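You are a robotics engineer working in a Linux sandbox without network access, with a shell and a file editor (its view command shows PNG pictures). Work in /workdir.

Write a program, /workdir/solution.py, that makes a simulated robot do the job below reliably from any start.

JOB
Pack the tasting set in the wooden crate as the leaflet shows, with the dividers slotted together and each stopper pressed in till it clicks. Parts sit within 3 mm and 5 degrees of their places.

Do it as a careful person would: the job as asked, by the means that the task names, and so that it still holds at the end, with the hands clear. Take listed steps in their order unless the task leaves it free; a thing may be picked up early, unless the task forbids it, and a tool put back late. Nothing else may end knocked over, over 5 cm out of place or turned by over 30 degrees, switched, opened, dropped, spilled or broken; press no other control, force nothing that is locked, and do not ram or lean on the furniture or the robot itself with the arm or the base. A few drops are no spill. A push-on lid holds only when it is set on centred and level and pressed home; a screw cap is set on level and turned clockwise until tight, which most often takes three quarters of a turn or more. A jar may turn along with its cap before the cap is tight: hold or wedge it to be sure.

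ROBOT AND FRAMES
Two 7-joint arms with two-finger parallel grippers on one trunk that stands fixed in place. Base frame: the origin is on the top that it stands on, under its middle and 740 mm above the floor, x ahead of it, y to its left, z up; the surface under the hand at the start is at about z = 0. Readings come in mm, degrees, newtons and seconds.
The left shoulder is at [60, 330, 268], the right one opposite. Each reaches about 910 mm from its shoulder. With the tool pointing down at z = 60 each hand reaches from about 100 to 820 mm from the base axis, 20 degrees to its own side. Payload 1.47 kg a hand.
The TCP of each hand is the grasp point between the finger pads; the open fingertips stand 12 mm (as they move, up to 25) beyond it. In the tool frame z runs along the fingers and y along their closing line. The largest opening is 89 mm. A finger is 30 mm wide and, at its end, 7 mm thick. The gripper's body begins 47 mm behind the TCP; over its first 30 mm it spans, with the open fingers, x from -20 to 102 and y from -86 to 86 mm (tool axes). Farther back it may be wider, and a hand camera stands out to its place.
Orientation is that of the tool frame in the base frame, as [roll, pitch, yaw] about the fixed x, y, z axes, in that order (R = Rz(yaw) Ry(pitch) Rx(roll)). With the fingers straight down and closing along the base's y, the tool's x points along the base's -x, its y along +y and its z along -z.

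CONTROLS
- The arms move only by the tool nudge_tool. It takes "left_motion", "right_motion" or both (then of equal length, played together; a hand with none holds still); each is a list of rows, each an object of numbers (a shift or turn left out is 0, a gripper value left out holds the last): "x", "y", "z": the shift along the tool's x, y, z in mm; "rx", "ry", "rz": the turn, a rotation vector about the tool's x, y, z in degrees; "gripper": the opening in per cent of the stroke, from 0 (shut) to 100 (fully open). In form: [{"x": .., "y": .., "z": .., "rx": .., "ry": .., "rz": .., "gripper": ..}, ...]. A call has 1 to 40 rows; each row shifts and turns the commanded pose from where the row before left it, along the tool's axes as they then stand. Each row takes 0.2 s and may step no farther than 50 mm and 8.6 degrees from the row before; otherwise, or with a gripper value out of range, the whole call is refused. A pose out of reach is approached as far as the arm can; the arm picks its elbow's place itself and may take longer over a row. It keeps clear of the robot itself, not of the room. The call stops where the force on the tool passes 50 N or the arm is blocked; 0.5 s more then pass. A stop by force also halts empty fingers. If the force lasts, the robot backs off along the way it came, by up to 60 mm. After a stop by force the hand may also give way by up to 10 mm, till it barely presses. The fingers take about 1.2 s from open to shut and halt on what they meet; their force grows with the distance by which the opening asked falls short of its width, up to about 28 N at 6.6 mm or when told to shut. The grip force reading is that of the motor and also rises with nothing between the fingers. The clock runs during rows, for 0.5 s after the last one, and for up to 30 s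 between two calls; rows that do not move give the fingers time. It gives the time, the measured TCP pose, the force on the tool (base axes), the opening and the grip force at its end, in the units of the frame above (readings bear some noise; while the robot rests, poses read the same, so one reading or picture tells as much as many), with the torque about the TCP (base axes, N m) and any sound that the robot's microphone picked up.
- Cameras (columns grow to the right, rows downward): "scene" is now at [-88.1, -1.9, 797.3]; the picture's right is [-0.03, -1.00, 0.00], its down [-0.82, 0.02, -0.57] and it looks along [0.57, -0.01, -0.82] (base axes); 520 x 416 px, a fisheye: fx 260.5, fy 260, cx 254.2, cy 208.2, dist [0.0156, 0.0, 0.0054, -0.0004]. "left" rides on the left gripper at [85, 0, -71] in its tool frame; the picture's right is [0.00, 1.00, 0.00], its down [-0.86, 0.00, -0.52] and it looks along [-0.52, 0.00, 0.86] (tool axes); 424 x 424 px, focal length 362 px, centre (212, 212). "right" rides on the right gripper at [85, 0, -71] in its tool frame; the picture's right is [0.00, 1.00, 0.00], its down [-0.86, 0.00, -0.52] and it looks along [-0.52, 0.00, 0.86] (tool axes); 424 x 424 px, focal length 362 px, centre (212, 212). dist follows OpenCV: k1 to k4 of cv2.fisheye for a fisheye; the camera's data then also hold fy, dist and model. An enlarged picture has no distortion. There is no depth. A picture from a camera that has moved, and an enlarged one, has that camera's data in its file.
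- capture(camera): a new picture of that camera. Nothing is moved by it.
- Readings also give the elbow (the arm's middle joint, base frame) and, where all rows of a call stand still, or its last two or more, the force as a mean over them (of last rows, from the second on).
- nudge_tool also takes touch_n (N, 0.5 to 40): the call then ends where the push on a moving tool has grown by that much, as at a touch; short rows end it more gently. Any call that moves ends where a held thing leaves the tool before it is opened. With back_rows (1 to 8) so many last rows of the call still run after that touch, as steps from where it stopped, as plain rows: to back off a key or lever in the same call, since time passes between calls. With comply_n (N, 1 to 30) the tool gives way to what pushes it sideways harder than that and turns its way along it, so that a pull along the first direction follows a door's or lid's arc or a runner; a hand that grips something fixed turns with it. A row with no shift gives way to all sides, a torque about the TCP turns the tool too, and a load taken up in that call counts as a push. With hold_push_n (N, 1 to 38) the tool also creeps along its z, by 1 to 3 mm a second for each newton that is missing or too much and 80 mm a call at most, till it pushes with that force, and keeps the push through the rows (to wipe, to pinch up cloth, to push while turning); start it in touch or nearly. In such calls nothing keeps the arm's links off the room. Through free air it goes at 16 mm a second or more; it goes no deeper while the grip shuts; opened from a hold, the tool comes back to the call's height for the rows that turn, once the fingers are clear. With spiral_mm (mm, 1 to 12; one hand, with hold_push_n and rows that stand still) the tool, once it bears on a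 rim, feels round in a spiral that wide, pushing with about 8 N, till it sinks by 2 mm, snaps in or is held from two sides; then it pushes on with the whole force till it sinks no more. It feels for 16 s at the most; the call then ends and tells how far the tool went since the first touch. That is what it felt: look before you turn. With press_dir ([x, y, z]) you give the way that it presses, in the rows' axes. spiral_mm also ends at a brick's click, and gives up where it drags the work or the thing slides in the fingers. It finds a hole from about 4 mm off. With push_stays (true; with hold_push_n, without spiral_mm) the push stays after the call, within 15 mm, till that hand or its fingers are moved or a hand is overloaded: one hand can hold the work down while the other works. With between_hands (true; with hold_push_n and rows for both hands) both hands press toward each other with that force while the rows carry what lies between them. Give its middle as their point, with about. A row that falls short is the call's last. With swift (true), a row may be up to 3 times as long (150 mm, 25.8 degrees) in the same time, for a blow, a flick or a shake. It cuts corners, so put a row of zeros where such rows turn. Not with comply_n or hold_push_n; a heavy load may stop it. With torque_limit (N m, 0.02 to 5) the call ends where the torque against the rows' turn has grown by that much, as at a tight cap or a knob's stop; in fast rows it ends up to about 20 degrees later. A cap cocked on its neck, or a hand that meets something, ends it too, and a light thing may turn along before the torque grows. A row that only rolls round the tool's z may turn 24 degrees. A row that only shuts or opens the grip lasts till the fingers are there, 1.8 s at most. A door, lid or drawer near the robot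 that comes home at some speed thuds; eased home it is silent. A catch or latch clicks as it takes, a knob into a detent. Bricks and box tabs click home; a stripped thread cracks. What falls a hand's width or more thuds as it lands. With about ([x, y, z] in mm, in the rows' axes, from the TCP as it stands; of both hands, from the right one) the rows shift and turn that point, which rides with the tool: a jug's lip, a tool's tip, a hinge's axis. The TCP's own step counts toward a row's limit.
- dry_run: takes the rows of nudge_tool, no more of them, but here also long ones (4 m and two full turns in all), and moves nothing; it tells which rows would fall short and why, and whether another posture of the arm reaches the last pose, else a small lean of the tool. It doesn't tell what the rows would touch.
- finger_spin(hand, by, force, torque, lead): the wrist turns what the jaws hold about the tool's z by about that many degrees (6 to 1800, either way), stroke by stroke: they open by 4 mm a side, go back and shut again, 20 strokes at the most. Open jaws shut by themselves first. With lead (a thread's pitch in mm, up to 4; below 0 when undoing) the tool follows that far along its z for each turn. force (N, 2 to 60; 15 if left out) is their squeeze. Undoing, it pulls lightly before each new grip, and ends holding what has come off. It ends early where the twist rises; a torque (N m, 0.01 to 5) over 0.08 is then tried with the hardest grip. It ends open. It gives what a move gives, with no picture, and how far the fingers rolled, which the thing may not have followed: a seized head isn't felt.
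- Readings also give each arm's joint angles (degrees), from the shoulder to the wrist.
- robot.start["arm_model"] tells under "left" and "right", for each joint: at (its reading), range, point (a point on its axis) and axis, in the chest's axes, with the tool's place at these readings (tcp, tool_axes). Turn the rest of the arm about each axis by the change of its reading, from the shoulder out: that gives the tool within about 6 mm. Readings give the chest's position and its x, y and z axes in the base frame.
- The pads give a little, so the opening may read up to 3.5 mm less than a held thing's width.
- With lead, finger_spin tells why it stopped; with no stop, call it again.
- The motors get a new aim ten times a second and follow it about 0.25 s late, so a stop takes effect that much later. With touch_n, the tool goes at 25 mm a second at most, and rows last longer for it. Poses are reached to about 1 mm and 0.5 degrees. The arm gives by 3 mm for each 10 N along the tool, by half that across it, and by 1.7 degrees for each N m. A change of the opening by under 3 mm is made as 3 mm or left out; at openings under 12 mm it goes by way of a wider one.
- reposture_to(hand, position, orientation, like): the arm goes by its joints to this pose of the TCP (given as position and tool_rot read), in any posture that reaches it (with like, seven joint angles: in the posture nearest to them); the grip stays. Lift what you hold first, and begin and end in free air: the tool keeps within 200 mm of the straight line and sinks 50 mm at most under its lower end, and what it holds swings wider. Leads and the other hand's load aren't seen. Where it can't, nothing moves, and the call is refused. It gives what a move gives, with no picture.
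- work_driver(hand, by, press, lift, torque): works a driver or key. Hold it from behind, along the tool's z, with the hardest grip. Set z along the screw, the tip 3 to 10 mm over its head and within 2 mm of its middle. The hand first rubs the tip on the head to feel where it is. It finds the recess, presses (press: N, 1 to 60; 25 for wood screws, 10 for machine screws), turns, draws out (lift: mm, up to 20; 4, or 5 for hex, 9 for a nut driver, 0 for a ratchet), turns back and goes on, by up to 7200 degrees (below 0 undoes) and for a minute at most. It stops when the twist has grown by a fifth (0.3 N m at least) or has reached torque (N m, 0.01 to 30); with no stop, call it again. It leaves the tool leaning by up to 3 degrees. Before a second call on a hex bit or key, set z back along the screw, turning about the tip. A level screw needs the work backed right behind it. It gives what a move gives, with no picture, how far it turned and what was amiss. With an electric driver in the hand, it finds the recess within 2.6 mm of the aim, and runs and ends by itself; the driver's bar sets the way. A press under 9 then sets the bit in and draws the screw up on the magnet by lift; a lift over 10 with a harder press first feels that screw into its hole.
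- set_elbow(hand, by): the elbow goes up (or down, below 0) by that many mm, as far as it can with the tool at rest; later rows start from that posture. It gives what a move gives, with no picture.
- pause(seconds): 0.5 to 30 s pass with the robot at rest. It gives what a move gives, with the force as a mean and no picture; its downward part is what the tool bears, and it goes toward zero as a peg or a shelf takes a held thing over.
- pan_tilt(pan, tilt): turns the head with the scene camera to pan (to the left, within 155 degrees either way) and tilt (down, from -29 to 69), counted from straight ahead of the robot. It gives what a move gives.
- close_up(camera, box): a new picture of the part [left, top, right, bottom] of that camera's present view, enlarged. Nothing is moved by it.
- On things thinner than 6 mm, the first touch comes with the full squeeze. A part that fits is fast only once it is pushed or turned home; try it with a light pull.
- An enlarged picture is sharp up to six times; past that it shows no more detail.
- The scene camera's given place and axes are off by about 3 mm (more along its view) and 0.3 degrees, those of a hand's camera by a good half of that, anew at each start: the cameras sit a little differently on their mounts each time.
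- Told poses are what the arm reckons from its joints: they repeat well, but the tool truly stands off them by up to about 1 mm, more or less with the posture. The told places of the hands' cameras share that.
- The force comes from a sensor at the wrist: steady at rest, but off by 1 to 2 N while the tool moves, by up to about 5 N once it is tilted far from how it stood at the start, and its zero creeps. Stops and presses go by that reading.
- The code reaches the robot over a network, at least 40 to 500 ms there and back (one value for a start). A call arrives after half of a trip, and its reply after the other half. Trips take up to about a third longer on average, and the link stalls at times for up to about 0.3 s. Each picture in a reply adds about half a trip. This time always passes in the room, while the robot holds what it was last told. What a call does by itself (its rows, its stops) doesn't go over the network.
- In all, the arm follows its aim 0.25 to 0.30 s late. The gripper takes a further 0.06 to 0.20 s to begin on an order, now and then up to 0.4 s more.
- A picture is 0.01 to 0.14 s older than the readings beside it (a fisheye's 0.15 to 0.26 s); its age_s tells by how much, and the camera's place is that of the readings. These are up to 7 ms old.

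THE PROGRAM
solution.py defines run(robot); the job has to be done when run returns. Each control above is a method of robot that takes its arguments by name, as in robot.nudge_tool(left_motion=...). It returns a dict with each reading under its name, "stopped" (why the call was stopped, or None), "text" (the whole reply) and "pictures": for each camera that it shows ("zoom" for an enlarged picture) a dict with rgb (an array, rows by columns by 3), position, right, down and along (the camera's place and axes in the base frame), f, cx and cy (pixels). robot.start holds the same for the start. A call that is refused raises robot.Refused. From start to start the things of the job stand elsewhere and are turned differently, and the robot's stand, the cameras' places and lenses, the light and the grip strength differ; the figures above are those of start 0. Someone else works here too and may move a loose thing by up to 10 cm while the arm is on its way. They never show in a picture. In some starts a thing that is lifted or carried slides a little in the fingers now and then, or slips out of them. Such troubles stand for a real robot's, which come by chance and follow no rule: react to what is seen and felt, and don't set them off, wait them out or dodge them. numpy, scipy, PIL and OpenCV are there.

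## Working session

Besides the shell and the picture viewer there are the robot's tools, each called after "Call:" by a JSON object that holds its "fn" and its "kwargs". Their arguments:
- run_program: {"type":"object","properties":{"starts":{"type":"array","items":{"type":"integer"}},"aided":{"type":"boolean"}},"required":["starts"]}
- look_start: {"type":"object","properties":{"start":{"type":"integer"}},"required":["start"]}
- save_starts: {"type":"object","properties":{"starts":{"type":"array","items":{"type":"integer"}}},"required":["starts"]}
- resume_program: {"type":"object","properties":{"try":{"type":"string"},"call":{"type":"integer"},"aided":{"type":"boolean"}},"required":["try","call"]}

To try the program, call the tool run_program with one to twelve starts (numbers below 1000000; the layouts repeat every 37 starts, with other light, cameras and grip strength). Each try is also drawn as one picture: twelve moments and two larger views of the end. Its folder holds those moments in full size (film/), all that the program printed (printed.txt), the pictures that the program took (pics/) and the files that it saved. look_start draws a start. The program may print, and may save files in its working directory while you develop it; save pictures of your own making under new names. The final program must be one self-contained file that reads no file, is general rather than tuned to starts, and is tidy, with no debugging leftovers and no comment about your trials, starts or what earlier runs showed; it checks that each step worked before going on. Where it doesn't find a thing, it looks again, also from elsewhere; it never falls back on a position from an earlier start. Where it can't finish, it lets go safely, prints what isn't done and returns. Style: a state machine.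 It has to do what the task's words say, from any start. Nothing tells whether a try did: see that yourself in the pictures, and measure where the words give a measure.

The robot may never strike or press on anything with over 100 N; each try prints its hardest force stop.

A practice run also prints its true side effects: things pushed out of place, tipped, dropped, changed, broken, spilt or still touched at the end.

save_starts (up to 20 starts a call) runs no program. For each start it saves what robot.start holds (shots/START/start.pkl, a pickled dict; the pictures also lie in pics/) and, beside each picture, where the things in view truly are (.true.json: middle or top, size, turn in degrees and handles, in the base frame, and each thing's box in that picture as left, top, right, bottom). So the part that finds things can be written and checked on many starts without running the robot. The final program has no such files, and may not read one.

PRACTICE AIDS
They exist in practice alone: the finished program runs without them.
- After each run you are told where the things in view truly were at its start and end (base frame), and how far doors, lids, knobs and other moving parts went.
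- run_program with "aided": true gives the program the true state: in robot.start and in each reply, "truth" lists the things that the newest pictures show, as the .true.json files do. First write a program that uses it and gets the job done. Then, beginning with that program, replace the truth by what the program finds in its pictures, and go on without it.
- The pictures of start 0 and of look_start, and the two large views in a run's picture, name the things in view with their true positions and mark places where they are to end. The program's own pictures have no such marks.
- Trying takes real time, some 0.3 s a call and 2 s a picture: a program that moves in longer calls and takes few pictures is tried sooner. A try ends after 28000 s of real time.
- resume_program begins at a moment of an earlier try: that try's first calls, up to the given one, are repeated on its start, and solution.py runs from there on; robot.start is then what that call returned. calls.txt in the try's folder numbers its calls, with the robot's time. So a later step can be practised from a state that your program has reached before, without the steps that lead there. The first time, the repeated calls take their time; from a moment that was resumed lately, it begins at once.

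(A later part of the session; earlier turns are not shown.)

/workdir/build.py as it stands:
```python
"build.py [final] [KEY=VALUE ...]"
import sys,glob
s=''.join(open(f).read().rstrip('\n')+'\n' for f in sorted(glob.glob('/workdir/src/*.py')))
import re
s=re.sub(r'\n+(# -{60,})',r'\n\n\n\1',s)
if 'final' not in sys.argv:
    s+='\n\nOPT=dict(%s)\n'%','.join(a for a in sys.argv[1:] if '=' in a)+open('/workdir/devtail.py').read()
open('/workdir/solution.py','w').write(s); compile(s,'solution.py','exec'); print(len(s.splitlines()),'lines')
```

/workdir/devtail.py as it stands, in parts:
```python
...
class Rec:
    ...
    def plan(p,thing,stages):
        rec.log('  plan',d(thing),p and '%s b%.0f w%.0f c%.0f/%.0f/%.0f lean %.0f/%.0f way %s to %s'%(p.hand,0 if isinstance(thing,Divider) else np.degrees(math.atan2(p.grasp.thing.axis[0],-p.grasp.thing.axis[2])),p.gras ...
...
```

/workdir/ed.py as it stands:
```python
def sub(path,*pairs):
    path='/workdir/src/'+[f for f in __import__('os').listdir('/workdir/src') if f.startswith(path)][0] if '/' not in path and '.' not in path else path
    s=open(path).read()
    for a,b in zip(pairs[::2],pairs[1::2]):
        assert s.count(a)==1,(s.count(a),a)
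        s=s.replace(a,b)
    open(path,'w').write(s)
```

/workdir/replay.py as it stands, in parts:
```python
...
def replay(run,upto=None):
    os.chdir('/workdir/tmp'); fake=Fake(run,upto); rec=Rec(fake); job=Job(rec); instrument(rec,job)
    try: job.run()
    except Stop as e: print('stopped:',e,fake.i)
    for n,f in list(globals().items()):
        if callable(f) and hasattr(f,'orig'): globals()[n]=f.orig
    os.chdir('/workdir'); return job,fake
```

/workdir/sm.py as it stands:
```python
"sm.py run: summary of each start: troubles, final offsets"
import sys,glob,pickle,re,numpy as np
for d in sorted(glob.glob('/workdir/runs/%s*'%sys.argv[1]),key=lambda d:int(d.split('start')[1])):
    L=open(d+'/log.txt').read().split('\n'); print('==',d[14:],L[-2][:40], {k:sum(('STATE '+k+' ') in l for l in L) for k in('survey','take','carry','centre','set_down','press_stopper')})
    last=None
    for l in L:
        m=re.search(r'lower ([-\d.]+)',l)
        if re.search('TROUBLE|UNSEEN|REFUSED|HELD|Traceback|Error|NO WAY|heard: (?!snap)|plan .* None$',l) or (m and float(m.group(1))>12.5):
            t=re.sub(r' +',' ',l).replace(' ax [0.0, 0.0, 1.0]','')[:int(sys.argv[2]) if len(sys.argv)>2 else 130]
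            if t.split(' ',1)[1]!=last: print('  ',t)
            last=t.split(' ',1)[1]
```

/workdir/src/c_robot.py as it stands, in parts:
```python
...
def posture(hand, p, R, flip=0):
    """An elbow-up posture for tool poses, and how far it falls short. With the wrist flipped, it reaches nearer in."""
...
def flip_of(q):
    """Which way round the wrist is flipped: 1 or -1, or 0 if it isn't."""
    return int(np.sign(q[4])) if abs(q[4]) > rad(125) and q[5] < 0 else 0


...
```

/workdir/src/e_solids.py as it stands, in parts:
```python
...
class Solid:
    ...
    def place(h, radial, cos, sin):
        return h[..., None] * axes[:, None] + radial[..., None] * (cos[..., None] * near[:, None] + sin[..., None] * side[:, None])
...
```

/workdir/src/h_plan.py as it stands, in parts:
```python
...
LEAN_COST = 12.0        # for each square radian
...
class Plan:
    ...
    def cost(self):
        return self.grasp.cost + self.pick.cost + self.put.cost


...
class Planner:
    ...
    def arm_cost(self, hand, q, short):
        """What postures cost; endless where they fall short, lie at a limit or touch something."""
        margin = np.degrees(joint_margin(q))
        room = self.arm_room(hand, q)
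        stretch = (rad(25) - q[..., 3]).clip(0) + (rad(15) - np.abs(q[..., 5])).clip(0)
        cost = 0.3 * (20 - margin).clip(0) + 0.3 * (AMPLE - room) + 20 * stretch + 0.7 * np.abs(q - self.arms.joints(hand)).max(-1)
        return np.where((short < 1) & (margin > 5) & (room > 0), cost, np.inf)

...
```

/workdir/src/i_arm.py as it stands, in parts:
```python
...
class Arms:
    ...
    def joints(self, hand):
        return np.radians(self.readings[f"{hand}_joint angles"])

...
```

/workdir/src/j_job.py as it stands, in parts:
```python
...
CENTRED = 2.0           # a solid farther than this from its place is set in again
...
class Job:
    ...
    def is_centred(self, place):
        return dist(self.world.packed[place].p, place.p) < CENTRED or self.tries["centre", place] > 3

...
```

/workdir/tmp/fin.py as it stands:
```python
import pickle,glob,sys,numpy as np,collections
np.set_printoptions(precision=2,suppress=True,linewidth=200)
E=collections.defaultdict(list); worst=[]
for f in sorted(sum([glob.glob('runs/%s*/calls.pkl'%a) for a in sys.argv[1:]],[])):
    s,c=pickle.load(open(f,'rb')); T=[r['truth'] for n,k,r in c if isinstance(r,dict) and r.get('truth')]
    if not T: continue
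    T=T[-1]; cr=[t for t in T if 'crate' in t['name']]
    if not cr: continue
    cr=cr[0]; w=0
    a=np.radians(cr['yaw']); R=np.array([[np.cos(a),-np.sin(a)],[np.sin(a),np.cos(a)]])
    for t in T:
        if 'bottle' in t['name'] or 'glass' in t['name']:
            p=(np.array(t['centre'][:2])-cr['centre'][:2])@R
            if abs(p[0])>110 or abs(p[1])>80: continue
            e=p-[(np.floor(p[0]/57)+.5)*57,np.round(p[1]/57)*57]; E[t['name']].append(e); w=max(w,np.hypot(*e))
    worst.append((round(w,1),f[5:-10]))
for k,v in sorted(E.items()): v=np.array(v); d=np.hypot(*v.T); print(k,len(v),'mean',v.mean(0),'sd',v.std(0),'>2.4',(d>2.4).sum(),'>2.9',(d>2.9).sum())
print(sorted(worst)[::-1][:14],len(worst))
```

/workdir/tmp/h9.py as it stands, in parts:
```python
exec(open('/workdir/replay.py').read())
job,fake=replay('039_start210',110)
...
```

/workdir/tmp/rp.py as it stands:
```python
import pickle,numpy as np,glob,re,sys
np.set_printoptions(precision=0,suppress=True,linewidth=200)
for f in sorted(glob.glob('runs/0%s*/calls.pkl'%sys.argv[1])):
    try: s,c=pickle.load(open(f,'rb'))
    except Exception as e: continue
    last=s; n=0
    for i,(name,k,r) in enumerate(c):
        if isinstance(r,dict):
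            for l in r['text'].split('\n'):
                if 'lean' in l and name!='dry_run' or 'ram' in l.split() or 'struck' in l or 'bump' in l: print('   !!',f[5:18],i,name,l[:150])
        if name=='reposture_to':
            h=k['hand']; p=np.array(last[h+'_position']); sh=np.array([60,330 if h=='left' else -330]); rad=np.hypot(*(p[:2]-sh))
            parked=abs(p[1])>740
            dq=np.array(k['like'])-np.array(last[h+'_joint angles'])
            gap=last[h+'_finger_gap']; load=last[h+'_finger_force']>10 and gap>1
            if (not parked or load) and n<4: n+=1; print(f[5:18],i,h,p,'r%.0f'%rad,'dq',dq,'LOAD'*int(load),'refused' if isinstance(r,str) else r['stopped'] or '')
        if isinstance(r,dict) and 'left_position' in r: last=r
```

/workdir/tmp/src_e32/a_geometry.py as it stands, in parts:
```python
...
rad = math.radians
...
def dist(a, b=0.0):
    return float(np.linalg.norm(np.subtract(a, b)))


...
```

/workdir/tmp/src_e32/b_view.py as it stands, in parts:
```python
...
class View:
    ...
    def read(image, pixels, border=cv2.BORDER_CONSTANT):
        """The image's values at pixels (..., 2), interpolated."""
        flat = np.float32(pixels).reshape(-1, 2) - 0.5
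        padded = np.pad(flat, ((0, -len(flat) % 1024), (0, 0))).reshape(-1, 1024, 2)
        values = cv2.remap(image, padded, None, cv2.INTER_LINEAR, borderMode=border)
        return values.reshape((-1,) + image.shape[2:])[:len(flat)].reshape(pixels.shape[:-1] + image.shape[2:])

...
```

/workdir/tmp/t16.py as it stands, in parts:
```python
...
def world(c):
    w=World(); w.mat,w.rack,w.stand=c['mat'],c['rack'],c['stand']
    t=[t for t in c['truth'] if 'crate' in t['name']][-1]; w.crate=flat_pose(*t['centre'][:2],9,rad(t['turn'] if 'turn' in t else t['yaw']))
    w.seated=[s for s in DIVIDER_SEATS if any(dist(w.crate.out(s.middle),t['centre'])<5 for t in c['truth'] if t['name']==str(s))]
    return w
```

```bash
cd /workdir && cp -r src tmp/src_e36 && cat > tmp/e37.py <<'EOF'
from ed import sub
sub('c', "    return int(np.sign(q[4])) if abs(q[4]) > rad(125) and q[5] < 0 else 0\n",
    "    return np.sign(q[..., 4]) * ((np.abs(q[..., 4]) > rad(125)) & (q[..., 5] < 0))\n")
sub('h', "        q, short = posture(hand, p, R, flip_of(self.arms.joints(hand)) if flip is None else flip)\n",
    "        flip = flip_of(self.arms.joints(hand)) if flip is None else flip\n        q, short = posture(hand, p, R, flip)\n",
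    "        cost = self.arm_cost(hand, q, short) + LEAN_COST * lean ** 2\n",
    "        cost = np.where(flip_of(q) == flip, self.arm_cost(hand, q, short) + LEAN_COST * lean ** 2, np.inf)\n",
    "np.where((room > least) & (short < 1), cost[order]", "np.where((room > least) & (short < 1) & (flip_of(q) == flip), cost[order]")
sub('j', """    def is_centred(self, place):
        return dist(self.world.packed[place].p, place.p) < CENTRED or self.tries["centre", place] > 3
""", """    def is_centred(self, place, within=CENTRED):
        return dist(self.world.packed[place].p, place.p) < within or self.tries["centre", place] > 3
""", "if self.is_centred(place) or plan.pick is None", "if self.is_centred(place, 0.7 * CENTRED) or plan.pick is None")
EOF
cat > tmp/t1.py <<'EOF'
exec(open('/workdir/replay.py').read())
job,fake=replay('042_start198',381)
pl=job.plan
np.set_printoptions(precision=0,suppress=True,linewidth=200)
print(pl.hand,pl.cost,np.degrees(pl.pick.q),np.degrees(pl.put.q),pl.put.target.p,pl.put.target.axis,pl.dragged)
EOF
python3 tmp/t1.py | tail -2; PYTHONPATH=. python3 tmp/e37.py; python3 tmp/t1.py | tail -2
```

```text
stopped: end 381
right 34.01425364953262 [ 39. -32. -61. 157. 161. -47. -96.] [  75.  -59. -103.  139.  136.   19.  151.] [ 560. -430.   48.] [0. 0. 1.] False
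stopped: end 381
right 35.200630113685804 [ 39. -32. -61. 157. 161. -47. -96.] [ 76. -90. -98. 120. 145. -16. 119.] [ 560. -430.   48.] [0. 0. 1.] False
```

```bash
cd /workdir && python3 build.py most=10
```

```text
2867 lines
```

Call:
{"fn": "run_program", "kwargs": {"starts": [198,247,215,217,218,220,221,214], "aided": true}}

```text
start 198: the program ran to its end; ended at 1765 s after 1147 calls; force stops 0; side effects: none; picture: runs/043_start198/film.png
truly, at the start (base frame, mm): wooden crate middle [315.0, 80.0, 35.0], turned -90.0 degrees; long divider middle [355.0, 348.0, 32.0], turned -90.0 degrees; long divider middle [395.0, 348.0, 32.0], turned -90.0 degrees; short divider middle [235.0, 340.0, 32.0], turned -90.0 degrees; short divider middle [275.0, 340.0, 32.0], turned -90.0 degrees; short divider middle [315.0, 340.0, 32.0], turned -90.0 degrees; blue bottle middle [307.0, -284.0, 57.0], turned 90.0 degrees; blue shot glass middle [220.0, -92.0, 39.0], turned 90.0 degrees; blue shot glass middle [307.0, -156.0, 39.0], turned 90.0 degrees; blue shot glass middle [394.0, -220.0, 39.0], turned 90.0 degrees; green bottle middle [440.0, -317.0, 57.0], turned 155.0 degrees; green shot glass middle [93.0, -218.0, 30.0], turned 170.0 degrees; green shot glass middle [307.0, -92.0, 39.0], turned 90.0 degrees; green shot glass middle [509.0, -209.0, 20.0], turned -100.0 degrees; orange bottle middle [201.0, -380.0, 22.0], turned 2.0 degrees; orange shot glass middle [381.0, -122.0, 39.0], turned -36.0 degrees
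truly, at the end (base frame, mm): wooden crate middle [316.0, 80.0, 35.0], turned -90.0 degrees; long divider middle [345.0, 81.0, 38.0], turned -90.0 degrees; long divider middle [288.0, 81.0, 38.0], turned -90.0 degrees; short divider middle [317.0, 138.0, 38.0], turned -180.0 degrees; short divider middle [316.0, 81.0, 38.0], turned -180.0 degrees; short divider middle [317.0, 25.0, 38.0], turned -180.0 degrees; blue bottle middle [374.0, 166.0, 63.0], turned 90.0 degrees; blue shot glass middle [373.0, 109.0, 45.0], turned 135.0 degrees; blue shot glass middle [373.0, 53.0, 45.0], turned 75.0 degrees; blue shot glass middle [373.0, -5.0, 45.0], turned 90.0 degrees; green bottle middle [317.0, 166.0, 63.0], turned 155.0 degrees; green shot glass middle [316.0, 52.0, 45.0], turned -115.0 degrees; green shot glass middle [316.0, 110.0, 45.0], turned 85.0 degrees; green shot glass middle [316.0, -5.0, 45.0], turned -65.0 degrees; orange bottle middle [258.0, 166.0, 63.0], turned 139.0 degrees; orange shot glass middle [259.0, 109.0, 45.0], turned -36.0 degrees
Trouble in state take: the fingers didn't get hold of the green glass
The tasting set is packed.
calls 1147 clock 1765.4 cpu 79

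start 247: the program ran to its end; ended at 2298 s after 1221 calls; force stops 0; side effects: none; picture: runs/043_start247/film.png
truly, at the start (base frame, mm): wooden crate middle [365.0, 80.0, 35.0], turned -90.0 degrees; long divider middle [405.0, 348.0, 32.0], turned -90.0 degrees; long divider middle [445.0, 348.0, 32.0], turned -90.0 degrees; short divider middle [285.0, 340.0, 32.0], turned -90.0 degrees; short divider middle [325.0, 340.0, 32.0], turned -90.0 degrees; short divider middle [365.0, 340.0, 32.0], turned -90.0 degrees; blue bottle middle [386.0, -395.0, 27.0], turned 179.0 degrees; blue shot glass middle [242.0, -127.0, 39.0], turned 87.0 degrees; blue shot glass middle [357.0, -156.0, 39.0], turned 90.0 degrees; blue shot glass middle [463.0, -276.0, 39.0], turned -99.0 degrees; green bottle middle [503.0, -212.0, 57.0], turned 11.0 degrees; green shot glass middle [150.0, -236.0, 20.0], turned 109.0 degrees; green shot glass middle [357.0, -92.0, 39.0], turned 90.0 degrees; green shot glass middle [444.0, -156.0, 39.0], turned 90.0 degrees; orange bottle middle [249.0, -375.0, 22.0], turned 176.0 degrees; orange shot glass middle [444.0, -92.0, 39.0], turned 90.0 degrees
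truly, at the end (base frame, mm): wooden crate middle [368.0, 81.0, 35.0], turned -90.0 degrees; long divider middle [397.0, 80.0, 38.0], turned -90.0 degrees; long divider middle [340.0, 80.0, 38.0], turned -90.0 degrees; short divider middle [368.0, 138.0, 38.0], turned 180.0 degrees; short divider middle [368.0, 81.0, 38.0], turned 180.0 degrees; short divider middle [368.0, 23.0, 38.0], turned 179.0 degrees; blue bottle middle [425.0, 165.0, 63.0], turned 117.0 degrees; blue shot glass middle [425.0, 51.0, 45.0], turned 41.0 degrees; blue shot glass middle [425.0, 108.0, 45.0], turned 90.0 degrees; blue shot glass middle [425.0, -7.0, 45.0], turned -69.0 degrees; green bottle middle [368.0, 167.0, 63.0], turned 10.0 degrees; green shot glass middle [367.0, -5.0, 45.0], turned 94.0 degrees; green shot glass middle [368.0, 109.0, 45.0], turned 90.0 degrees; green shot glass middle [368.0, 51.0, 45.0], turned 134.0 degrees; orange bottle middle [312.0, 167.0, 63.0], turned 101.0 degrees; orange shot glass middle [311.0, 110.0, 45.0], turned 90.0 degrees
Trouble in state take: the stopper isn't seen where it was
The tasting set is packed.
calls 1221 clock 2297.3 cpu 95

start 215: the program ran to its end; ended at 2112 s after 1291 calls; force stops 0; side effects: none; picture: runs/043_start215/film.png
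truly, at the start (base frame, mm): wooden crate middle [365.0, 130.0, 35.0], turned -90.0 degrees; long divider middle [405.0, 398.0, 32.0], turned -90.0 degrees; long divider middle [445.0, 398.0, 32.0], turned -90.0 degrees; short divider middle [285.0, 390.0, 32.0], turned -90.0 degrees; short divider middle [325.0, 390.0, 32.0], turned -90.0 degrees; short divider middle [365.0, 390.0, 32.0], turned -90.0 degrees; blue bottle middle [339.0, -256.0, 57.0], turned 19.0 degrees; blue shot glass middle [263.0, -117.0, 39.0], turned 66.0 degrees; blue shot glass middle [357.0, -106.0, 39.0], turned 90.0 degrees; blue shot glass middle [444.0, -170.0, 39.0], turned 90.0 degrees; green bottle middle [419.0, -323.0, 22.0], turned -1.0 degrees; green shot glass middle [127.0, -61.0, 30.0], turned -159.0 degrees; green shot glass middle [357.0, -42.0, 39.0], turned 90.0 degrees; green shot glass middle [559.0, -140.0, 20.0], turned -97.0 degrees; orange bottle middle [222.0, -328.0, 22.0], turned 7.0 degrees; orange shot glass middle [444.0, -42.0, 39.0], turned 90.0 degrees
truly, at the end (base frame, mm): wooden crate middle [366.0, 131.0, 35.0], turned -90.0 degrees; long divider middle [395.0, 131.0, 38.0], turned -90.0 degrees; long divider middle [338.0, 131.0, 38.0], turned -90.0 degrees; short divider middle [367.0, 187.0, 38.0], turned -180.0 degrees; short divider middle [367.0, 131.0, 38.0], turned 179.0 degrees; short divider middle [367.0, 74.0, 38.0], turned -180.0 degrees; blue bottle middle [425.0, 217.0, 63.0], turned 19.0 degrees; blue shot glass middle [424.0, 160.0, 45.0], turned 6.0 degrees; blue shot glass middle [424.0, 47.0, 45.0], turned 58.0 degrees; blue shot glass middle [423.0, 102.0, 45.0], turned 90.0 degrees; green bottle middle [367.0, 217.0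, 63.0], turned 69.0 degrees; green shot glass middle [368.0, 102.0, 45.0], turned 153.0 degrees; green shot glass middle [367.0, 160.0, 45.0], turned 60.0 degrees; green shot glass middle [367.0, 45.0, 45.0], turned -50.0 degrees; orange bottle middle [310.0, 217.0, 63.0], turned 64.0 degrees; orange shot glass middle [310.0, 161.0, 45.0], turned 105.0 degrees
Trouble in state take: stopped in row 5 (left hand): the held thing left the tool; the commanded pose is now the measured one
Trouble in state take: the fingers didn't get hold of the blue glass
Trouble in state take: stopped in row 5 (right hand): the held thing left the tool; the commanded pose is now the measured one
The tasting set is packed.
calls 1291 clock 2112.2 cpu 93

start 217: the program ran to its end; ended at 2076 s after 1310 calls; force stops 0; side effects: none; picture: runs/043_start217/film.png
truly, at the start (base frame, mm): wooden crate middle [365.0, 30.0, 35.0], turned -90.0 degrees; long divider middle [405.0, 298.0, 32.0], turned -90.0 degrees; long divider middle [445.0, 298.0, 32.0], turned -90.0 degrees; short divider middle [285.0, 290.0, 32.0], turned -90.0 degrees; short divider middle [325.0, 290.0, 32.0], turned -90.0 degrees; short divider middle [365.0, 290.0, 32.0], turned -90.0 degrees; blue bottle middle [406.0, -449.0, 23.0], turned -11.0 degrees; blue shot glass middle [250.0, -149.0, 39.0], turned -14.0 degrees; blue shot glass middle [564.0, -305.0, 19.0], turned 88.0 degrees; blue shot glass middle [426.0, -284.0, 39.0], turned -154.0 degrees; green bottle middle [494.0, -428.0, 22.0], turned -1.0 degrees; green shot glass middle [151.0, -221.0, 19.0], turned -85.0 degrees; green shot glass middle [357.0, -142.0, 39.0], turned 90.0 degrees; green shot glass middle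 [444.0, -206.0, 39.0], turned 90.0 degrees; orange bottle middle [151.0, -385.0, 48.0], turned -138.0 degrees; orange shot glass middle [444.0, -142.0, 39.0], turned 90.0 degrees
truly, at the end (base frame, mm): wooden crate middle [366.0, 30.0, 35.0], turned -90.0 degrees; long divider middle [394.0, 29.0, 38.0], turned -90.0 degrees; long divider middle [338.0, 29.0, 38.0], turned -90.0 degrees; short divider middle [366.0, 86.0, 38.0], turned 180.0 degrees; short divider middle [366.0, 28.0, 38.0], turned 180.0 degrees; short divider middle [366.0, -29.0, 38.0], turned 180.0 degrees; blue bottle middle [424.0, 115.0, 63.0], turned 102.0 degrees; blue shot glass middle [424.0, 56.0, 45.0], turned -14.0 degrees; blue shot glass middle [422.0, -58.0, 45.0], turned -136.0 degrees; blue shot glass middle [423.0, -1.0, 45.0], turned -154.0 degrees; green bottle middle [366.0, 115.0, 63.0], turned -50.0 degrees; green shot glass middle [366.0, -59.0, 45.0], turned 10.0 degrees; green shot glass middle [366.0, 57.0, 45.0], turned 91.0 degrees; green shot glass middle [368.0, 0.0, 45.0], turned 75.0 degrees; orange bottle middle [309.0, 115.0, 63.0], turned -139.0 degrees; orange shot glass middle [309.0, 56.0, 45.0], turned 135.0 degrees
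Trouble in state take: the fingers didn't get hold of the stopper
The tasting set is packed.
calls 1310 clock 2075.6 cpu 95

start 218: the program ran to its end; ended at 1894 s after 1105 calls; force stops 0; side effects: none; picture: runs/043_start218/film.png
truly, at the start (base frame, mm): wooden crate middle [388.0, 86.0, 35.0], turned -96.0 degrees; long divider middle [405.0, 348.0, 32.0], turned -90.0 degrees; long divider middle [445.0, 348.0, 32.0], turned -90.0 degrees; short divider middle [285.0, 340.0, 32.0], turned -90.0 degrees; short divider middle [325.0, 340.0, 32.0], turned -90.0 degrees; short divider middle [365.0, 340.0, 32.0], turned -90.0 degrees; blue bottle middle [357.0, -284.0, 57.0], turned 90.0 degrees; blue shot glass middle [170.0, -124.0, 30.0], turned 170.0 degrees; blue shot glass middle [357.0, -156.0, 39.0], turned 90.0 degrees; blue shot glass middle [555.0, -341.0, 20.0], turned -106.0 degrees; green bottle middle [456.0, -222.0, 57.0], turned -90.0 degrees; green shot glass middle [259.0, -148.0, 39.0], turned 25.0 degrees; green shot glass middle [337.0, -88.0, 39.0], turned -151.0 degrees; green shot glass middle [444.0, -156.0, 39.0], turned 90.0 degrees; orange bottle middle [244.0, -313.0, 57.0], turned 148.0 degrees; orange shot glass middle [444.0, -92.0, 39.0], turned 90.0 degrees
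truly, at the end (base frame, mm): wooden crate middle [389.0, 86.0, 35.0], turned -96.0 degrees; long divider middle [417.0, 82.0, 38.0], turned -96.0 degrees; long divider middle [361.0, 88.0, 38.0], turned -96.0 degrees; short divider middle [395.0, 142.0, 38.0], turned 174.0 degrees; short divider middle [389.0, 85.0, 38.0], turned 175.0 degrees; short divider middle [383.0, 29.0, 38.0], turned 175.0 degrees; blue bottle middle [455.0, 166.0, 63.0], turned 91.0 degrees; blue shot glass middle [443.0, 52.0, 45.0], turned -85.0 degrees; blue shot glass middle [449.0, 108.0, 45.0], turned 152.0 degrees; blue shot glass middle [438.0, -6.0, 45.0], turned 119.0 degrees; green bottle middle [398.0, 171.0, 63.0], turned -89.0 degrees; green shot glass middle [381.0, -1.0, 45.0], turned 25.0 degrees; green shot glass middle [391.0, 114.0, 45.0], turned -121.0 degrees; green shot glass middle [388.0, 57.0, 45.0], turned 76.0 degrees; orange bottle middle [342.0, 176.0, 63.0], turned 148.0 degrees; orange shot glass middle [335.0, 120.0, 45.0], turned 165.0 degrees
Trouble in state take: the fingers didn't get hold of the stopper
Trouble in state take: stopped in row 5 (right hand): the held thing left the tool; the commanded pose is now the measured one
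The tasting set is packed.
calls 1105 clock 1894.2 cpu 81

start 220: the program ran to its end; ended at 1581 s after 1099 calls; force stops 0; side effects: none; picture: runs/043_start220/film.png
truly, at the start (base frame, mm): wooden crate middle [365.0, 30.0, 35.0], turned -90.0 degrees; long divider middle [405.0, 298.0, 32.0], turned -90.0 degrees; long divider middle [445.0, 298.0, 32.0], turned -90.0 degrees; short divider middle [285.0, 290.0, 32.0], turned -90.0 degrees; short divider middle [325.0, 290.0, 32.0], turned -90.0 degrees; short divider middle [365.0, 290.0, 32.0], turned -90.0 degrees; blue bottle middle [365.0, -349.0, 57.0], turned 153.0 degrees; blue shot glass middle [270.0, -142.0, 39.0], turned 90.0 degrees; blue shot glass middle [357.0, -206.0, 39.0], turned 90.0 degrees; blue shot glass middle [558.0, -226.0, 19.0], turned 92.0 degrees; green bottle middle [482.0, -436.0, 22.0], turned 178.0 degrees; green shot glass middle [260.0, -217.0, 39.0], turned -33.0 degrees; green shot glass middle [357.0, -142.0, 39.0], turned 90.0 degrees; green shot glass middle [437.0, -240.0, 39.0], turned 75.0 degrees; orange bottle middle [180.0, -362.0, 51.0], turned 166.0 degrees; orange shot glass middle [444.0, -142.0, 39.0], turned 90.0 degrees
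truly, at the end (base frame, mm): wooden crate middle [366.0, 31.0, 35.0], turned -90.0 degrees; long divider middle [395.0, 31.0, 38.0], turned -90.0 degrees; long divider middle [338.0, 31.0, 38.0], turned -90.0 degrees; short divider middle [366.0, 88.0, 38.0], turned -180.0 degrees; short divider middle [366.0, 31.0, 38.0], turned -180.0 degrees; short divider middle [367.0, -26.0, 38.0], turned 180.0 degrees; blue bottle middle [424.0, 117.0, 63.0], turned 152.0 degrees; blue shot glass middle [423.0, 59.0, 45.0], turned 90.0 degrees; blue shot glass middle [423.0, 2.0, 45.0], turned 90.0 degrees; blue shot glass middle [423.0, -53.0, 45.0], turned -160.0 degrees; green bottle middle [366.0, 117.0, 63.0], turned -94.0 degrees; green shot glass middle [366.0, 2.0, 45.0], turned -78.0 degrees; green shot glass middle [366.0, 60.0, 45.0], turned 148.0 degrees; green shot glass middle [366.0, -55.0, 45.0], turned 105.0 degrees; orange bottle middle [309.0, 117.0, 63.0], turned 152.0 degrees; orange shot glass middle [310.0, 58.0, 45.0], turned 135.0 degrees
Trouble in state take: the fingers met something on their way to the green glass
The tasting set is packed.
calls 1099 clock 1581.1 cpu 80

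start 221: the program ran to its end; ended at 1710 s after 1087 calls; force stops 0; side effects: none; picture: runs/043_start221/film.png
truly, at the start (base frame, mm): wooden crate middle [365.0, 130.0, 35.0], turned -90.0 degrees; long divider middle [405.0, 398.0, 32.0], turned -90.0 degrees; long divider middle [445.0, 398.0, 32.0], turned -90.0 degrees; short divider middle [285.0, 390.0, 32.0], turned -90.0 degrees; short divider middle [325.0, 390.0, 32.0], turned -90.0 degrees; short divider middle [365.0, 390.0, 32.0], turned -90.0 degrees; blue bottle middle [377.0, -348.0, 26.0], turned -86.0 degrees; blue shot glass middle [155.0, -77.0, 19.0], turned 94.0 degrees; blue shot glass middle [357.0, -106.0, 39.0], turned 90.0 degrees; blue shot glass middle [444.0, -170.0, 39.0], turned 90.0 degrees; green bottle middle [492.0, -240.0, 57.0], turned -19.0 degrees; green shot glass middle [268.0, -45.0, 39.0], turned -168.0 degrees; green shot glass middle [357.0, -42.0, 39.0], turned 90.0 degrees; green shot glass middle [444.0, -106.0, 39.0], turned 90.0 degrees; orange bottle middle [270.0, -234.0, 57.0], turned 90.0 degrees; orange shot glass middle [444.0, -42.0, 39.0], turned 90.0 degrees
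truly, at the end (base frame, mm): wooden crate middle [366.0, 131.0, 35.0], turned -90.0 degrees; long divider middle [395.0, 130.0, 38.0], turned -90.0 degrees; long divider middle [338.0, 130.0, 38.0], turned -90.0 degrees; short divider middle [367.0, 188.0, 38.0], turned -180.0 degrees; short divider middle [367.0, 130.0, 38.0], turned -180.0 degrees; short divider middle [366.0, 73.0, 38.0], turned -180.0 degrees; blue bottle middle [422.0, 216.0, 63.0], turned 31.0 degrees; blue shot glass middle [423.0, 46.0, 45.0], turned -87.0 degrees; blue shot glass middle [421.0, 159.0, 45.0], turned 75.0 degrees; blue shot glass middle [423.0, 102.0, 45.0], turned 91.0 degrees; green bottle middle [367.0, 217.0, 63.0], turned -20.0 degrees; green shot glass middle [367.0, 101.0, 45.0], turned -154.0 degrees; green shot glass middle [366.0, 158.0, 45.0], turned 90.0 degrees; green shot glass middle [366.0, 45.0, 45.0], turned 105.0 degrees; orange bottle middle [310.0, 217.0, 63.0], turned 90.0 degrees; orange shot glass middle [308.0, 159.0, 45.0], turned 45.0 degrees
Trouble in state take: the stopper isn't seen where it was
The tasting set is packed.
calls 1087 clock 1710.0 cpu 81

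start 214: the program ran to its end; ended at 1965 s after 1037 calls; force stops 0; side effects: none; picture: runs/043_start214/film.png
truly, at the start (base frame, mm): wooden crate middle [315.0, 130.0, 35.0], turned -90.0 degrees; long divider middle [355.0, 398.0, 32.0], turned -90.0 degrees; long divider middle [395.0, 398.0, 32.0], turned -90.0 degrees; short divider middle [235.0, 390.0, 32.0], turned -90.0 degrees; short divider middle [275.0, 390.0, 32.0], turned -90.0 degrees; short divider middle [315.0, 390.0, 32.0], turned -90.0 degrees; blue bottle middle [306.0, -267.0, 57.0], turned -148.0 degrees; blue shot glass middle [220.0, -42.0, 39.0], turned 90.0 degrees; blue shot glass middle [307.0, -106.0, 39.0], turned 90.0 degrees; blue shot glass middle [508.0, -200.0, 20.0], turned -105.0 degrees; green bottle middle [384.0, -247.0, 57.0], turned 77.0 degrees; green shot glass middle [95.0, -115.0, 20.0], turned 76.0 degrees; green shot glass middle [326.0, -47.0, 39.0], turned -5.0 degrees; green shot glass middle [377.0, -136.0, 39.0], turned 150.0 degrees; orange bottle middle [203.0, -246.0, 57.0], turned 133.0 degrees; orange shot glass middle [394.0, -42.0, 39.0], turned 90.0 degrees
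truly, at the end (base frame, mm): wooden crate middle [314.0, 131.0, 35.0], turned -90.0 degrees; long divider middle [342.0, 132.0, 38.0], turned -90.0 degrees; long divider middle [285.0, 132.0, 38.0], turned -90.0 degrees; short divider middle [313.0, 188.0, 38.0], turned -180.0 degrees; short divider middle [313.0, 131.0, 38.0], turned -180.0 degrees; short divider middle [313.0, 75.0, 38.0], turned -180.0 degrees; blue bottle middle [371.0, 218.0, 63.0], turned -147.0 degrees; blue shot glass middle [371.0, 159.0, 45.0], turned 90.0 degrees; blue shot glass middle [371.0, 102.0, 45.0], turned 105.0 degrees; blue shot glass middle [372.0, 46.0, 45.0], turned -94.0 degrees; green bottle middle [313.0, 218.0, 63.0], turned 76.0 degrees; green shot glass middle [314.0, 46.0, 45.0], turned -18.0 degrees; green shot glass middle [313.0, 159.0, 45.0], turned 25.0 degrees; green shot glass middle [314.0, 103.0, 45.0], turned -135.0 degrees; orange bottle middle [256.0, 218.0, 63.0], turned 133.0 degrees; orange shot glass middle [256.0, 159.0, 45.0], turned 75.0 degrees
Trouble in state take: the stopper isn't seen where it was
The tasting set is packed.
calls 1037 clock 1965.1 cpu 79
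```

```bash
cd /workdir && python3 sm.py 043 | grep -v " lower 4[0-4]" && python3 tmp/fin.py 043 | tail -1 && python3 tmp/rp.py 43 | grep -E '!!|LOAD|refused'
```

```text
== 043_start198 1147/1765   REPOSTURE right {'survey': 2, 'take': 25, 'carry': 25, 'centre': 3, 'set_down': 4, 'press_stopper': 3}
   670/1065 TROUBLE take the fingers didn't get hold of the green glass
== 043_start214 1037/1965   REPOSTURE right {'survey': 2, 'take': 23, 'carry': 23, 'centre': 0, 'set_down': 2, 'press_stopper': 3}
   446/922 TROUBLE take the stopper isn't seen where it was
== 043_start215 1291/2112   REPOSTURE right {'survey': 4, 'take': 30, 'carry': 27, 'centre': 0, 'set_down': 7, 'press_stopper': 3}
   94/180 NO WAY [219.1 231.2 213.5]
   132/272 TROUBLE take stopped in row 5 (left hand): the held thing left the tool; the commanded pose is now the measured one
   216/420 HELD long divider [336.5 129.8 133. ] yaw -90.0 changed 0.1 err [-0.5 0.8 4.5] tilt 0 gap 2.7
   555/998 HELD green bottle [ 514.9 -325. 92.6] ax [-0.0, -1.0, 0.0] changed 0.4 err [-0.1 -0. 2.6] tilt 87 gap 43.2
   590/1057 HELD green bottle [ 514.9 -321. 90.7] ax [-0.01, -1.0, 0.01] changed 0.6 err [-0.1 5. -0.3] tilt 90 gap 43.2
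   596/1067 HELD green bottle [ 514.6 -324.6 118.2] ax [0.0, -0.0, 1.0] changed 0.6 err [-0.4 0.4 -4.8] tilt 1 gap 43.2
   862/1430 TROUBLE take the fingers didn't get hold of the blue glass
   912/1519 TROUBLE take stopped in row 5 (right hand): the held thing left the tool; the commanded pose is now the measured one
== 043_start217 1310/2076   REPOSTURE right {'survey': 2, 'take': 28, 'carry': 28, 'centre': 3, 'set_down': 7, 'press_stopper': 3}
   389/677 HELD green bottle [ 492.2 -424.9 90. ] ax [-0.02, -1.0, -0.01] changed 0.6 err [-1.8 2.1 -1. ] tilt 90 gap 43.3
   395/687 HELD green bottle [ 574.6 -519.7 118.6] changed 0.6 err [-0.4 1.3 -5.4] tilt 1 gap 43.3
   419/724 HELD green bottle [ 573. -522.6 117.4] ax [0.0, -0.0, 1.0] changed 0.3 err [-3. 0.4 -0.6] tilt 0 gap 21.6
   428/747 HELD green bottle [362.5 112.8 133.8] changed 0.3 err [-3.5 -1.2 0.8] tilt 0 gap 21.6
   460/814 HELD blue bottle [ 589.9 -475.2 92.7] ax [-0.0, 1.0, 0.0] changed 0.2 err [-1.1 1.8 -2.3] tilt 90 gap 43.3
   497/877 HELD blue bottle [ 590.5 -476.9 87.7] ax [-0.0, 1.0, -0.0] changed 0.3 err [-1.5 0.1 -3.3] tilt 90 gap 43.3
   502/885 HELD blue bottle [ 590.1 -474.8 118. ] ax [-0.0, -0.0, 1.0] changed 0.3 err [-0.9 0.2 -4. ] tilt 0 gap 43.3
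   522/916 HELD blue bottle [ 590.2 -473.7 117.7] changed 0.2 err [-2.8 2.3 -0.3] tilt 0 gap 22.4
   528/926 HELD blue bottle [420.4 112.9 133.5] ax [0.0, -0.0, 1.0] changed 0.2 err [-2.6 0.9 0.5] tilt 0 gap 22.4
   625/1055 TROUBLE take the fingers didn't get hold of the stopper
   781/1290 UNSEEN orange bottle 1 views q0.00
   931/1489 HELD green glass [ 440.5 -205.4 109.2] ax [-0.0, 0.0, 1.0] changed 0.6 err [-2.5 0.6 0.2] tilt 0 gap 43.3
   1115/1772 HELD green glass [ 409.9 -279.9 109.9] ax [-0.0, -0.0, 1.0] changed 0.6 err [-2.1 1.1 -2.1] tilt 1 gap 43.5
   1214/1924 HELD blue glass [ 409.5 -280.2 110. ] ax [0.0, -0.0, 1.0] changed 0.4 err [-1.5 1.8 -2. ] tilt 2 gap 43.5
   1234/1956 HELD blue glass [ 409.5 -283.9 108.3] ax [-0.0, -0.01, 1.0] changed 0.9 err [-1.5 -1.9 -0.7] tilt 0 gap 43.5
== 043_start218 1105/1894   REPOSTURE right {'survey': 3, 'take': 25, 'carry': 22, 'centre': 0, 'set_down': 2, 'press_stopper': 3}
   556/964 TROUBLE take the fingers didn't get hold of the stopper
   624/1103 NO WAY [ 33.8 -83.6 107.2]
   658/1170 UNSEEN orange bottle 1 views q0.00
   744/1307 HELD orange glass [335.1 119.6 115.8] ax [0.0, -0.0, 1.0] changed 0.3 err [ 1.1 0.6 -5.2] tilt 1 gap 41.2
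   766/1341 TROUBLE take stopped in row 5 (right hand): the held thing left the tool; the commanded pose is now the measured one
== 043_start220 1099/1581   REPOSTURE right {'survey': 2, 'take': 27, 'carry': 25, 'centre': 2, 'set_down': 4, 'press_stopper': 3}
   598/895 UNSEEN orange bottle 1 views q0.00
   655/967 TROUBLE take the fingers met something on their way to the green glass
   821/1182 NO WAY [ 260.5 -216.8 150.2]
   923/1332 NO WAY [ 175.7 -206.7 141.2]
== 043_start221 1087/1710   REPOSTURE right {'survey': 2, 'take': 26, 'carry': 24, 'centre': 1, 'set_down': 4, 'press_stopper': 3}
   391/699 plan blue bottle [ 376.8 -347.9 23.8] ax [0.11, -0.99, 0.04] None
   558/945 TROUBLE take the stopper isn't seen where it was
   1025/1617 HELD blue glass [ 290.1 -114.8 109.5] ax [-0.0, 0.0, 1.0] changed 0.0 err [ 0.1 0.2 -2.5] tilt 0 gap 43.5
== 043_start247 1221/2297   REPOSTURE right {'survey': 2, 'take': 27, 'carry': 25, 'centre': 1, 'set_down': 5, 'press_stopper': 3}
   434/867 plan blue bottle [ 387.3 -395.6 25. ] ax [0.08, -0.99, 0.12] None
   456/919 HELD orange bottle [ 530.3 -384.9 118.9] ax [-0.0, -0.0, 1.0] changed 0.3 err [-0.7 1.1 -2.1] tilt 1 gap 43.2
   493/987 plan blue bottle [ 387.3 -395.6 25. ] ax [0.08, -0.99, 0.12] None
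   592/1178 TROUBLE take the stopper isn't seen where it was
[(np.float64(3.5), '043_start217'), (np.float64(2.5), '043_start247'), (np.float64(2.2), '043_start218'), (np.float64(2.1), '043_start221'), (np.float64(2.1), '043_start215'), (np.float64(1.8), '043_start220'), (np.float64(1.8), '043_start214'), (np.float64(1.5), '043_start198')] 8
```

View /workdir/runs/043_start218/film.png

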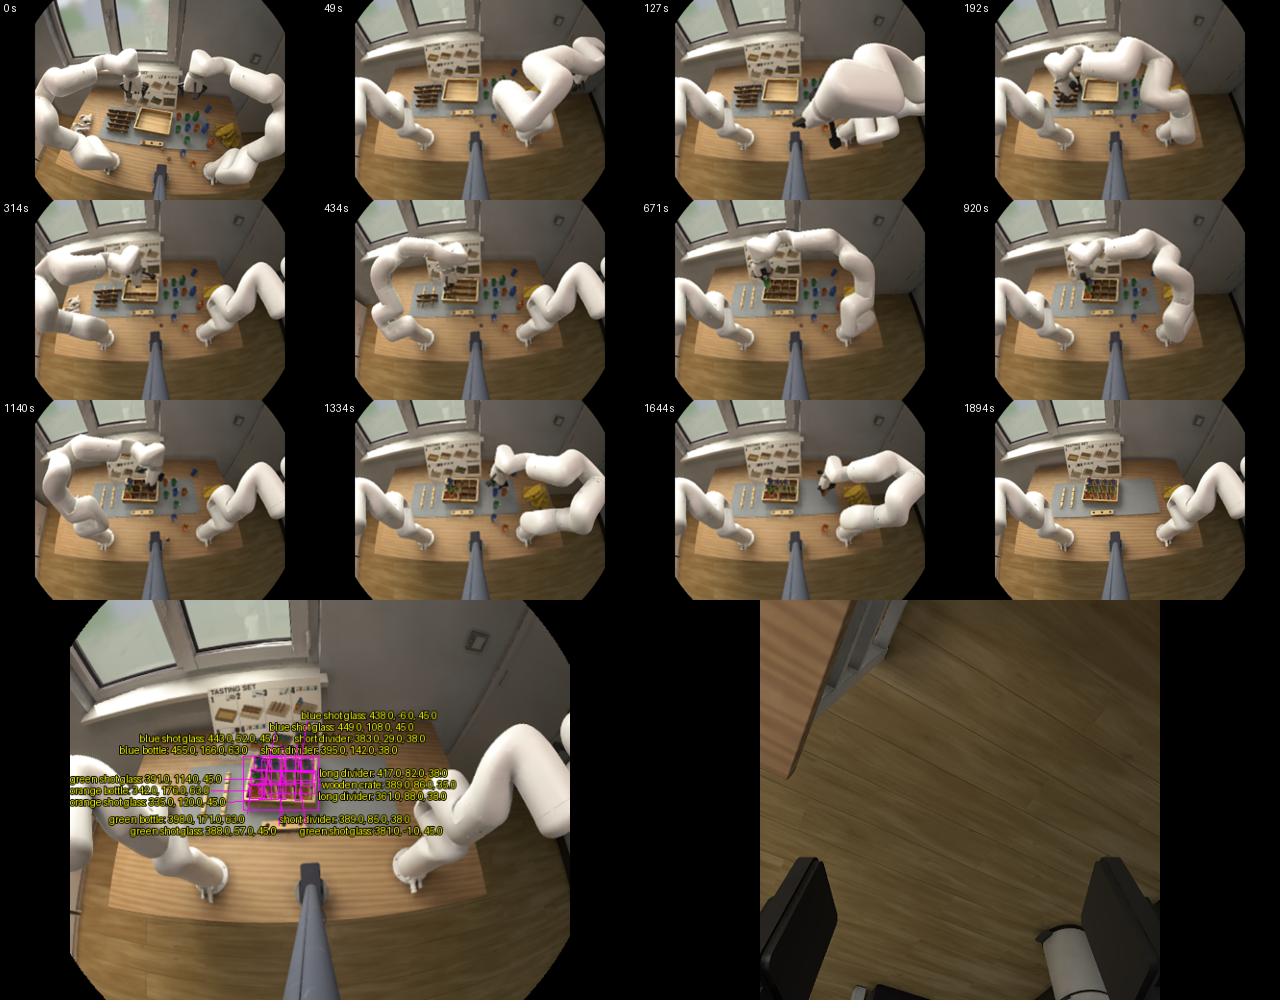

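```bash
cd /workdir && grep -E "STATE (review|centre|seat_solid)|offset|crate " runs/043_start217/log.txt | sed 's/  */ /g' | cut -c1-120 | tail -64; cat src/d_fixtures.py | sed -n 1,75p
```

```text
1008/1585 crate sight_crate [364.8 27.7] -90.0 q0.68 [array([366., 30.])]
1008/1585 crate sight_crate [363.5 27.8] -90.1 q0.44 [array([366., 30.])]
1008/1585 offset blue glass [ 0. -0.] q0.56 err [-2.6 0.2 0. ] tilt 0
1035/1636 crate sight_crate [364.6 27.6] -90.1 q0.68 [array([366., 30.])]
1035/1636 crate sight_crate [365.3 28.7] -90.2 q0.55 [array([366., 30.])]
1035/1636 STATE seat_solid cpu 70
1047/1652 crate sight_crate [364.2 27.3] -90.0 q0.69 [array([366., 30.])]
1047/1652 crate sight_crate [365.2 28.8] -90.0 q0.50 [array([366., 30.])]
1047/1652 offset orange glass [ 0.1 -0.8] q0.50 err [ -1.6 -112.9 -0. ] tilt 0
1143/1813 crate sight_crate [364.6 27.6] -90.0 q0.67 [array([366., 30.])]
1143/1813 crate sight_crate [365.1 27.5] -89.9 q0.46 [array([366., 30.])]
1143/1813 STATE seat_solid cpu 80
1153/1827 crate sight_crate [364.6 27.5] -90.0 q0.67 [array([366., 30.])]
1153/1827 crate sight_crate [365. 27.5] -89.8 q0.42 [array([366., 30.])]
1153/1827 offset green glass [-0.1 0.3] q0.54 err [-0.4 1.1 0. ] tilt 0
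1240/1963 crate sight_crate [364.7 27.5] -90.0 q0.68 [array([366., 30.])]
1240/1963 crate sight_crate [364.1 29.1] -89.9 q0.52 [array([366., 30.])]
1240/1963 STATE seat_solid cpu 88
1249/1976 crate sight_crate [364.8 27.7] -90.0 q0.67 [array([366., 30.])]
1249/1976 crate sight_crate [364.4 28.7] -89.9 q0.50 [array([366., 30.])]
1249/1976 offset blue glass [0.4 0.2] q0.62 err [-0.3 -1.1 0. ] tilt 0
1249/1976 STATE review cpu 88
1255/1982 crate sight_crate [364.8 27.8] -90.0 q0.67 [array([366., 30.])]
1255/1982 crate sight_crate [365.4 27.6] -90.2 q0.54 [array([366., 30.])]
1262/1993 crate sight_crate [364.5 27.4] -90.0 q0.68 [array([366., 30.])]
1267/2003 crate sight_crate [364.9 27.8] -89.9 q0.68 [array([366., 30.])]
1267/2003 crate sight_crate [363.1 25.6] -89.9 q0.52 [array([366., 30.])]
1267/2003 offset orange bottle [-0.4 0.4] q0.56 err [-2.6 -3.6 -0.5] tilt 0
1267/2003 offset green bottle [-0.1 0.3] q0.59 err [-2.8 -3.8 -0.5] tilt 0
1267/2003 offset blue bottle [-0.5 -0. ] q0.50 err [-4.1 -3.2 -0.5] tilt 0
1267/2003 offset green glass [ 0.3 -0.2] q0.50 err [-3.1 -3.2 0. ] tilt 0
1267/2003 offset orange glass [1.4 0.7] q0.45 err [-2.2 -3.5 -0. ] tilt 0
1267/2003 offset blue glass [1. 0.3] q0.51 err [-3.6 -2.8 0. ] tilt 0
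1267/2003 offset green glass [0.4 1.7] q0.52 err [-3.1 -3.3 0. ] tilt 0
1267/2003 offset orange glass [1.3 0.2] q0.43 err [ -2.6 -60.3 0. ] tilt 0
1267/2003 offset blue glass [ 0.5 -0.2] q0.50 err [-2.9 -2.2 0. ] tilt 0
1267/2003 offset orange glass [ 0.8 -0.3] q0.46 err [ -2.9 -116.9 -0. ] tilt 0
1267/2003 offset green glass [0.6 0.3] q0.51 err [-2.3 -1.5 0. ] tilt 0
1267/2003 offset blue glass [-2.1 -0.5] q0.50 err [-2.1 -1.7 0. ] tilt 0
1267/2003 STATE centre cpu 91
1274/2013 crate sight_crate [364.6 27.6] -90.0 q0.67 [array([366., 30.])]
1274/2013 crate sight_crate [362.8 27.3] -90.0 q0.37 [array([366., 30.])]
1274/2013 offset blue glass [-2.5 -0.3] q0.54 err [-2.5 0.4 -0. ] tilt 0
1288/2032 crate sight_crate [364.8 27.8] -90.0 q0.67 [array([366., 30.])]
1288/2032 crate sight_crate [363. 27.6] -90.1 q0.38 [array([366., 30.])]
1288/2032 offset blue glass [-0.5 -0.5] q0.54 err [-2.7 0.5 -0. ] tilt 0
1288/2032 STATE review cpu 92
1294/2039 crate sight_crate [364.5 27.9] -89.9 q0.68 [array([366., 30.])]
1294/2039 crate sight_crate [363.3 26.2] -89.9 q0.52 [array([366., 30.])]
1299/2048 crate sight_crate [364.7 27.6] -90.0 q0.68 [array([366., 30.])]
1305/2057 crate sight_crate [364.7 27.7] -90.0 q0.68 [array([366., 30.])]
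1305/2057 crate sight_crate [365.5 25.6] -90.0 q0.49 [array([366., 30.])]
1305/2057 offset orange bottle [-0.6 1.1] q0.48 err [ 0.7 -3.2 -0.5] tilt 0
1305/2057 offset green bottle [-0.3 1. ] q0.57 err [ 0.6 -3.6 -0.5] tilt 0
1305/2057 offset blue bottle [-0.4 0.6] q0.50 err [-0.8 -3.5 -0.5] tilt 0
1305/2057 offset green glass [0.6 0.6] q0.50 err [ 0.1 -3.4 0. ] tilt 0
1305/2057 offset orange glass [1.3 1.2] q0.45 err [ 0.8 -3.1 -0. ] tilt 0
1305/2057 offset blue glass [1. 0.7] q0.50 err [-0.8 -2.9 0. ] tilt 0
1305/2057 offset green glass [0. 1.8] q0.51 err [-0.8 -2.9 0. ] tilt 0
1305/2057 offset orange glass [1.3 0.9] q0.43 err [ 0.4 -60.1 0. ] tilt 0
1305/2057 offset blue glass [0.4 0.2] q0.50 err [-0.4 -2.3 0. ] tilt 0
1305/2057 offset orange glass [-0. 0.5] q0.46 err [ -0. -115.8 -0. ] tilt 0
1305/2057 offset green glass [0.1 0.8] q0.52 err [ 0.3 -1. 0. ] tilt 0
1305/2057 offset blue glass [-0.6 -1. ] q0.52 err [-0.5 -1.3 -0. ] tilt 0

# ---------------------------------------------------------------- crate, mat, leaflet and stand

MAT_HALF, MAT_TOP = np.array([400.0, 150.0]), 9.0
CRATE_HALF, CRATE_INSIDE = np.array([122.5, 92.0]), np.array([112.5, 84.0])
CRATE_HEIGHT, CRATE_FLOOR, PITCH = 52.0, 6.0, 57.0
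RIM, FLOOR = MAT_TOP + CRATE_HEIGHT, MAT_TOP + CRATE_FLOOR
STAND_HALF, STAND_HEIGHT, STAND_PITCH = np.array([76.0, 15.0]), 15.0, 55.0
LEAFLET_HALF_WIDTH, LEAFLET_LENGTH, LEAFLET_SLOPE = 210.0, 297.0, rad(59)
LEAFLET_UP = np.array([0, math.cos(LEAFLET_SLOPE), math.sin(LEAFLET_SLOPE)])


def rectangle(half, z, spacing, outward=1):
    """Its edges; the short sides are sampled more densely, so that they count about as much as the long ones."""
    a, b = half
    return np.vstack([mirrored(line((-a, b, z), (a, b, z), outward * Y, spacing), 1),
                      mirrored(line((a, -b, z), (a, b, z), outward * X, spacing * max(b / a, 0.35)), 0)])


def flat_poses(rows, z):
    """Places and turns for rows of x, y and yaw."""
    return np.column_stack([rows[:, :2], np.full(len(rows), z)]), about_z(rows[:, 2])


def grid_search(score, xs, ys, yaws):
    rows = np.stack(np.meshgrid(xs, ys, yaws), -1).reshape(-1, 3)
    values = np.concatenate([score(part) for part in np.array_split(rows, len(rows) // 4000 + 1)])
    return rows[values.argmax()]


def reach_for(view, point, mm):
    """A blur and an edge reach, in pixels, for detail of about this size."""
    blur = min((0.8, 1.6, 3.2, 6.4), key=lambda b: abs(math.log(b * 1.5 * view.pixel_size(point) / mm)))
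    return blur, 1.5 * blur


def grey_steps(views, edges, p, R, mm):
    """How much greyer than their surround these outlines are."""
    points, normals = placed(edges, p, R)
    total = 0
    for view in views:
        blur, reach = reach_for(view, p[0], mm)
        total = total + view.steps(view.greyness(blur), points, normals, reach).mean(1)
    return total / len(views)


def bright_steps(views, edges, p, R, mm):
    """How clearly these edges show as those of a bright, flat top."""
    points, normals = placed(edges, p, R)
    total = 0
    for view in views:
        blur, reach = reach_for(view, p[0], mm)
        step = view.steps(view.colour(blur), points, normals, reach)
        total = total + (0.5 * strength(step) + 0.5 * soft(step[..., 0], 0.25)).mean(1)
    return total / len(views)


def fit_flat(score, start, z, sizes, arm):
    """Fit x, y and yaw from coarse to fine; arm is the thing's half length."""
    for mm in sizes:
        start, value = maximise(lambda rows: score(*flat_poses(rows, z), mm), start, [mm, mm, mm / arm], 6, 60)
    return flat_pose(start[0], start[1], z, start[2]), value


def as_row(pose):
    return [pose.p[0], pose.p[1], pose.yaw]


MAT_EDGES = rectangle(MAT_HALF, MAT_TOP, 40)
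CRATE_EDGES = np.vstack([rectangle(CRATE_HALF, CRATE_HEIGHT, 6), rectangle(CRATE_INSIDE, CRATE_HEIGHT, 6, -1)])
STAND_EDGES = rectangle(STAND_HALF, STAND_HEIGHT, 5)
LEAFLET_EDGES = np.vstack([line((-LEAFLET_HALF_WIDTH, 0, 3), (LEAFLET_HALF_WIDTH, 0, 3), -LEAFLET_UP, 20),
                           mirrored(line(LEAFLET_HALF_WIDTH * X, LEAFLET_HALF_WIDTH * X + 200 * LEAFLET_UP, X, 10), 0)])
```

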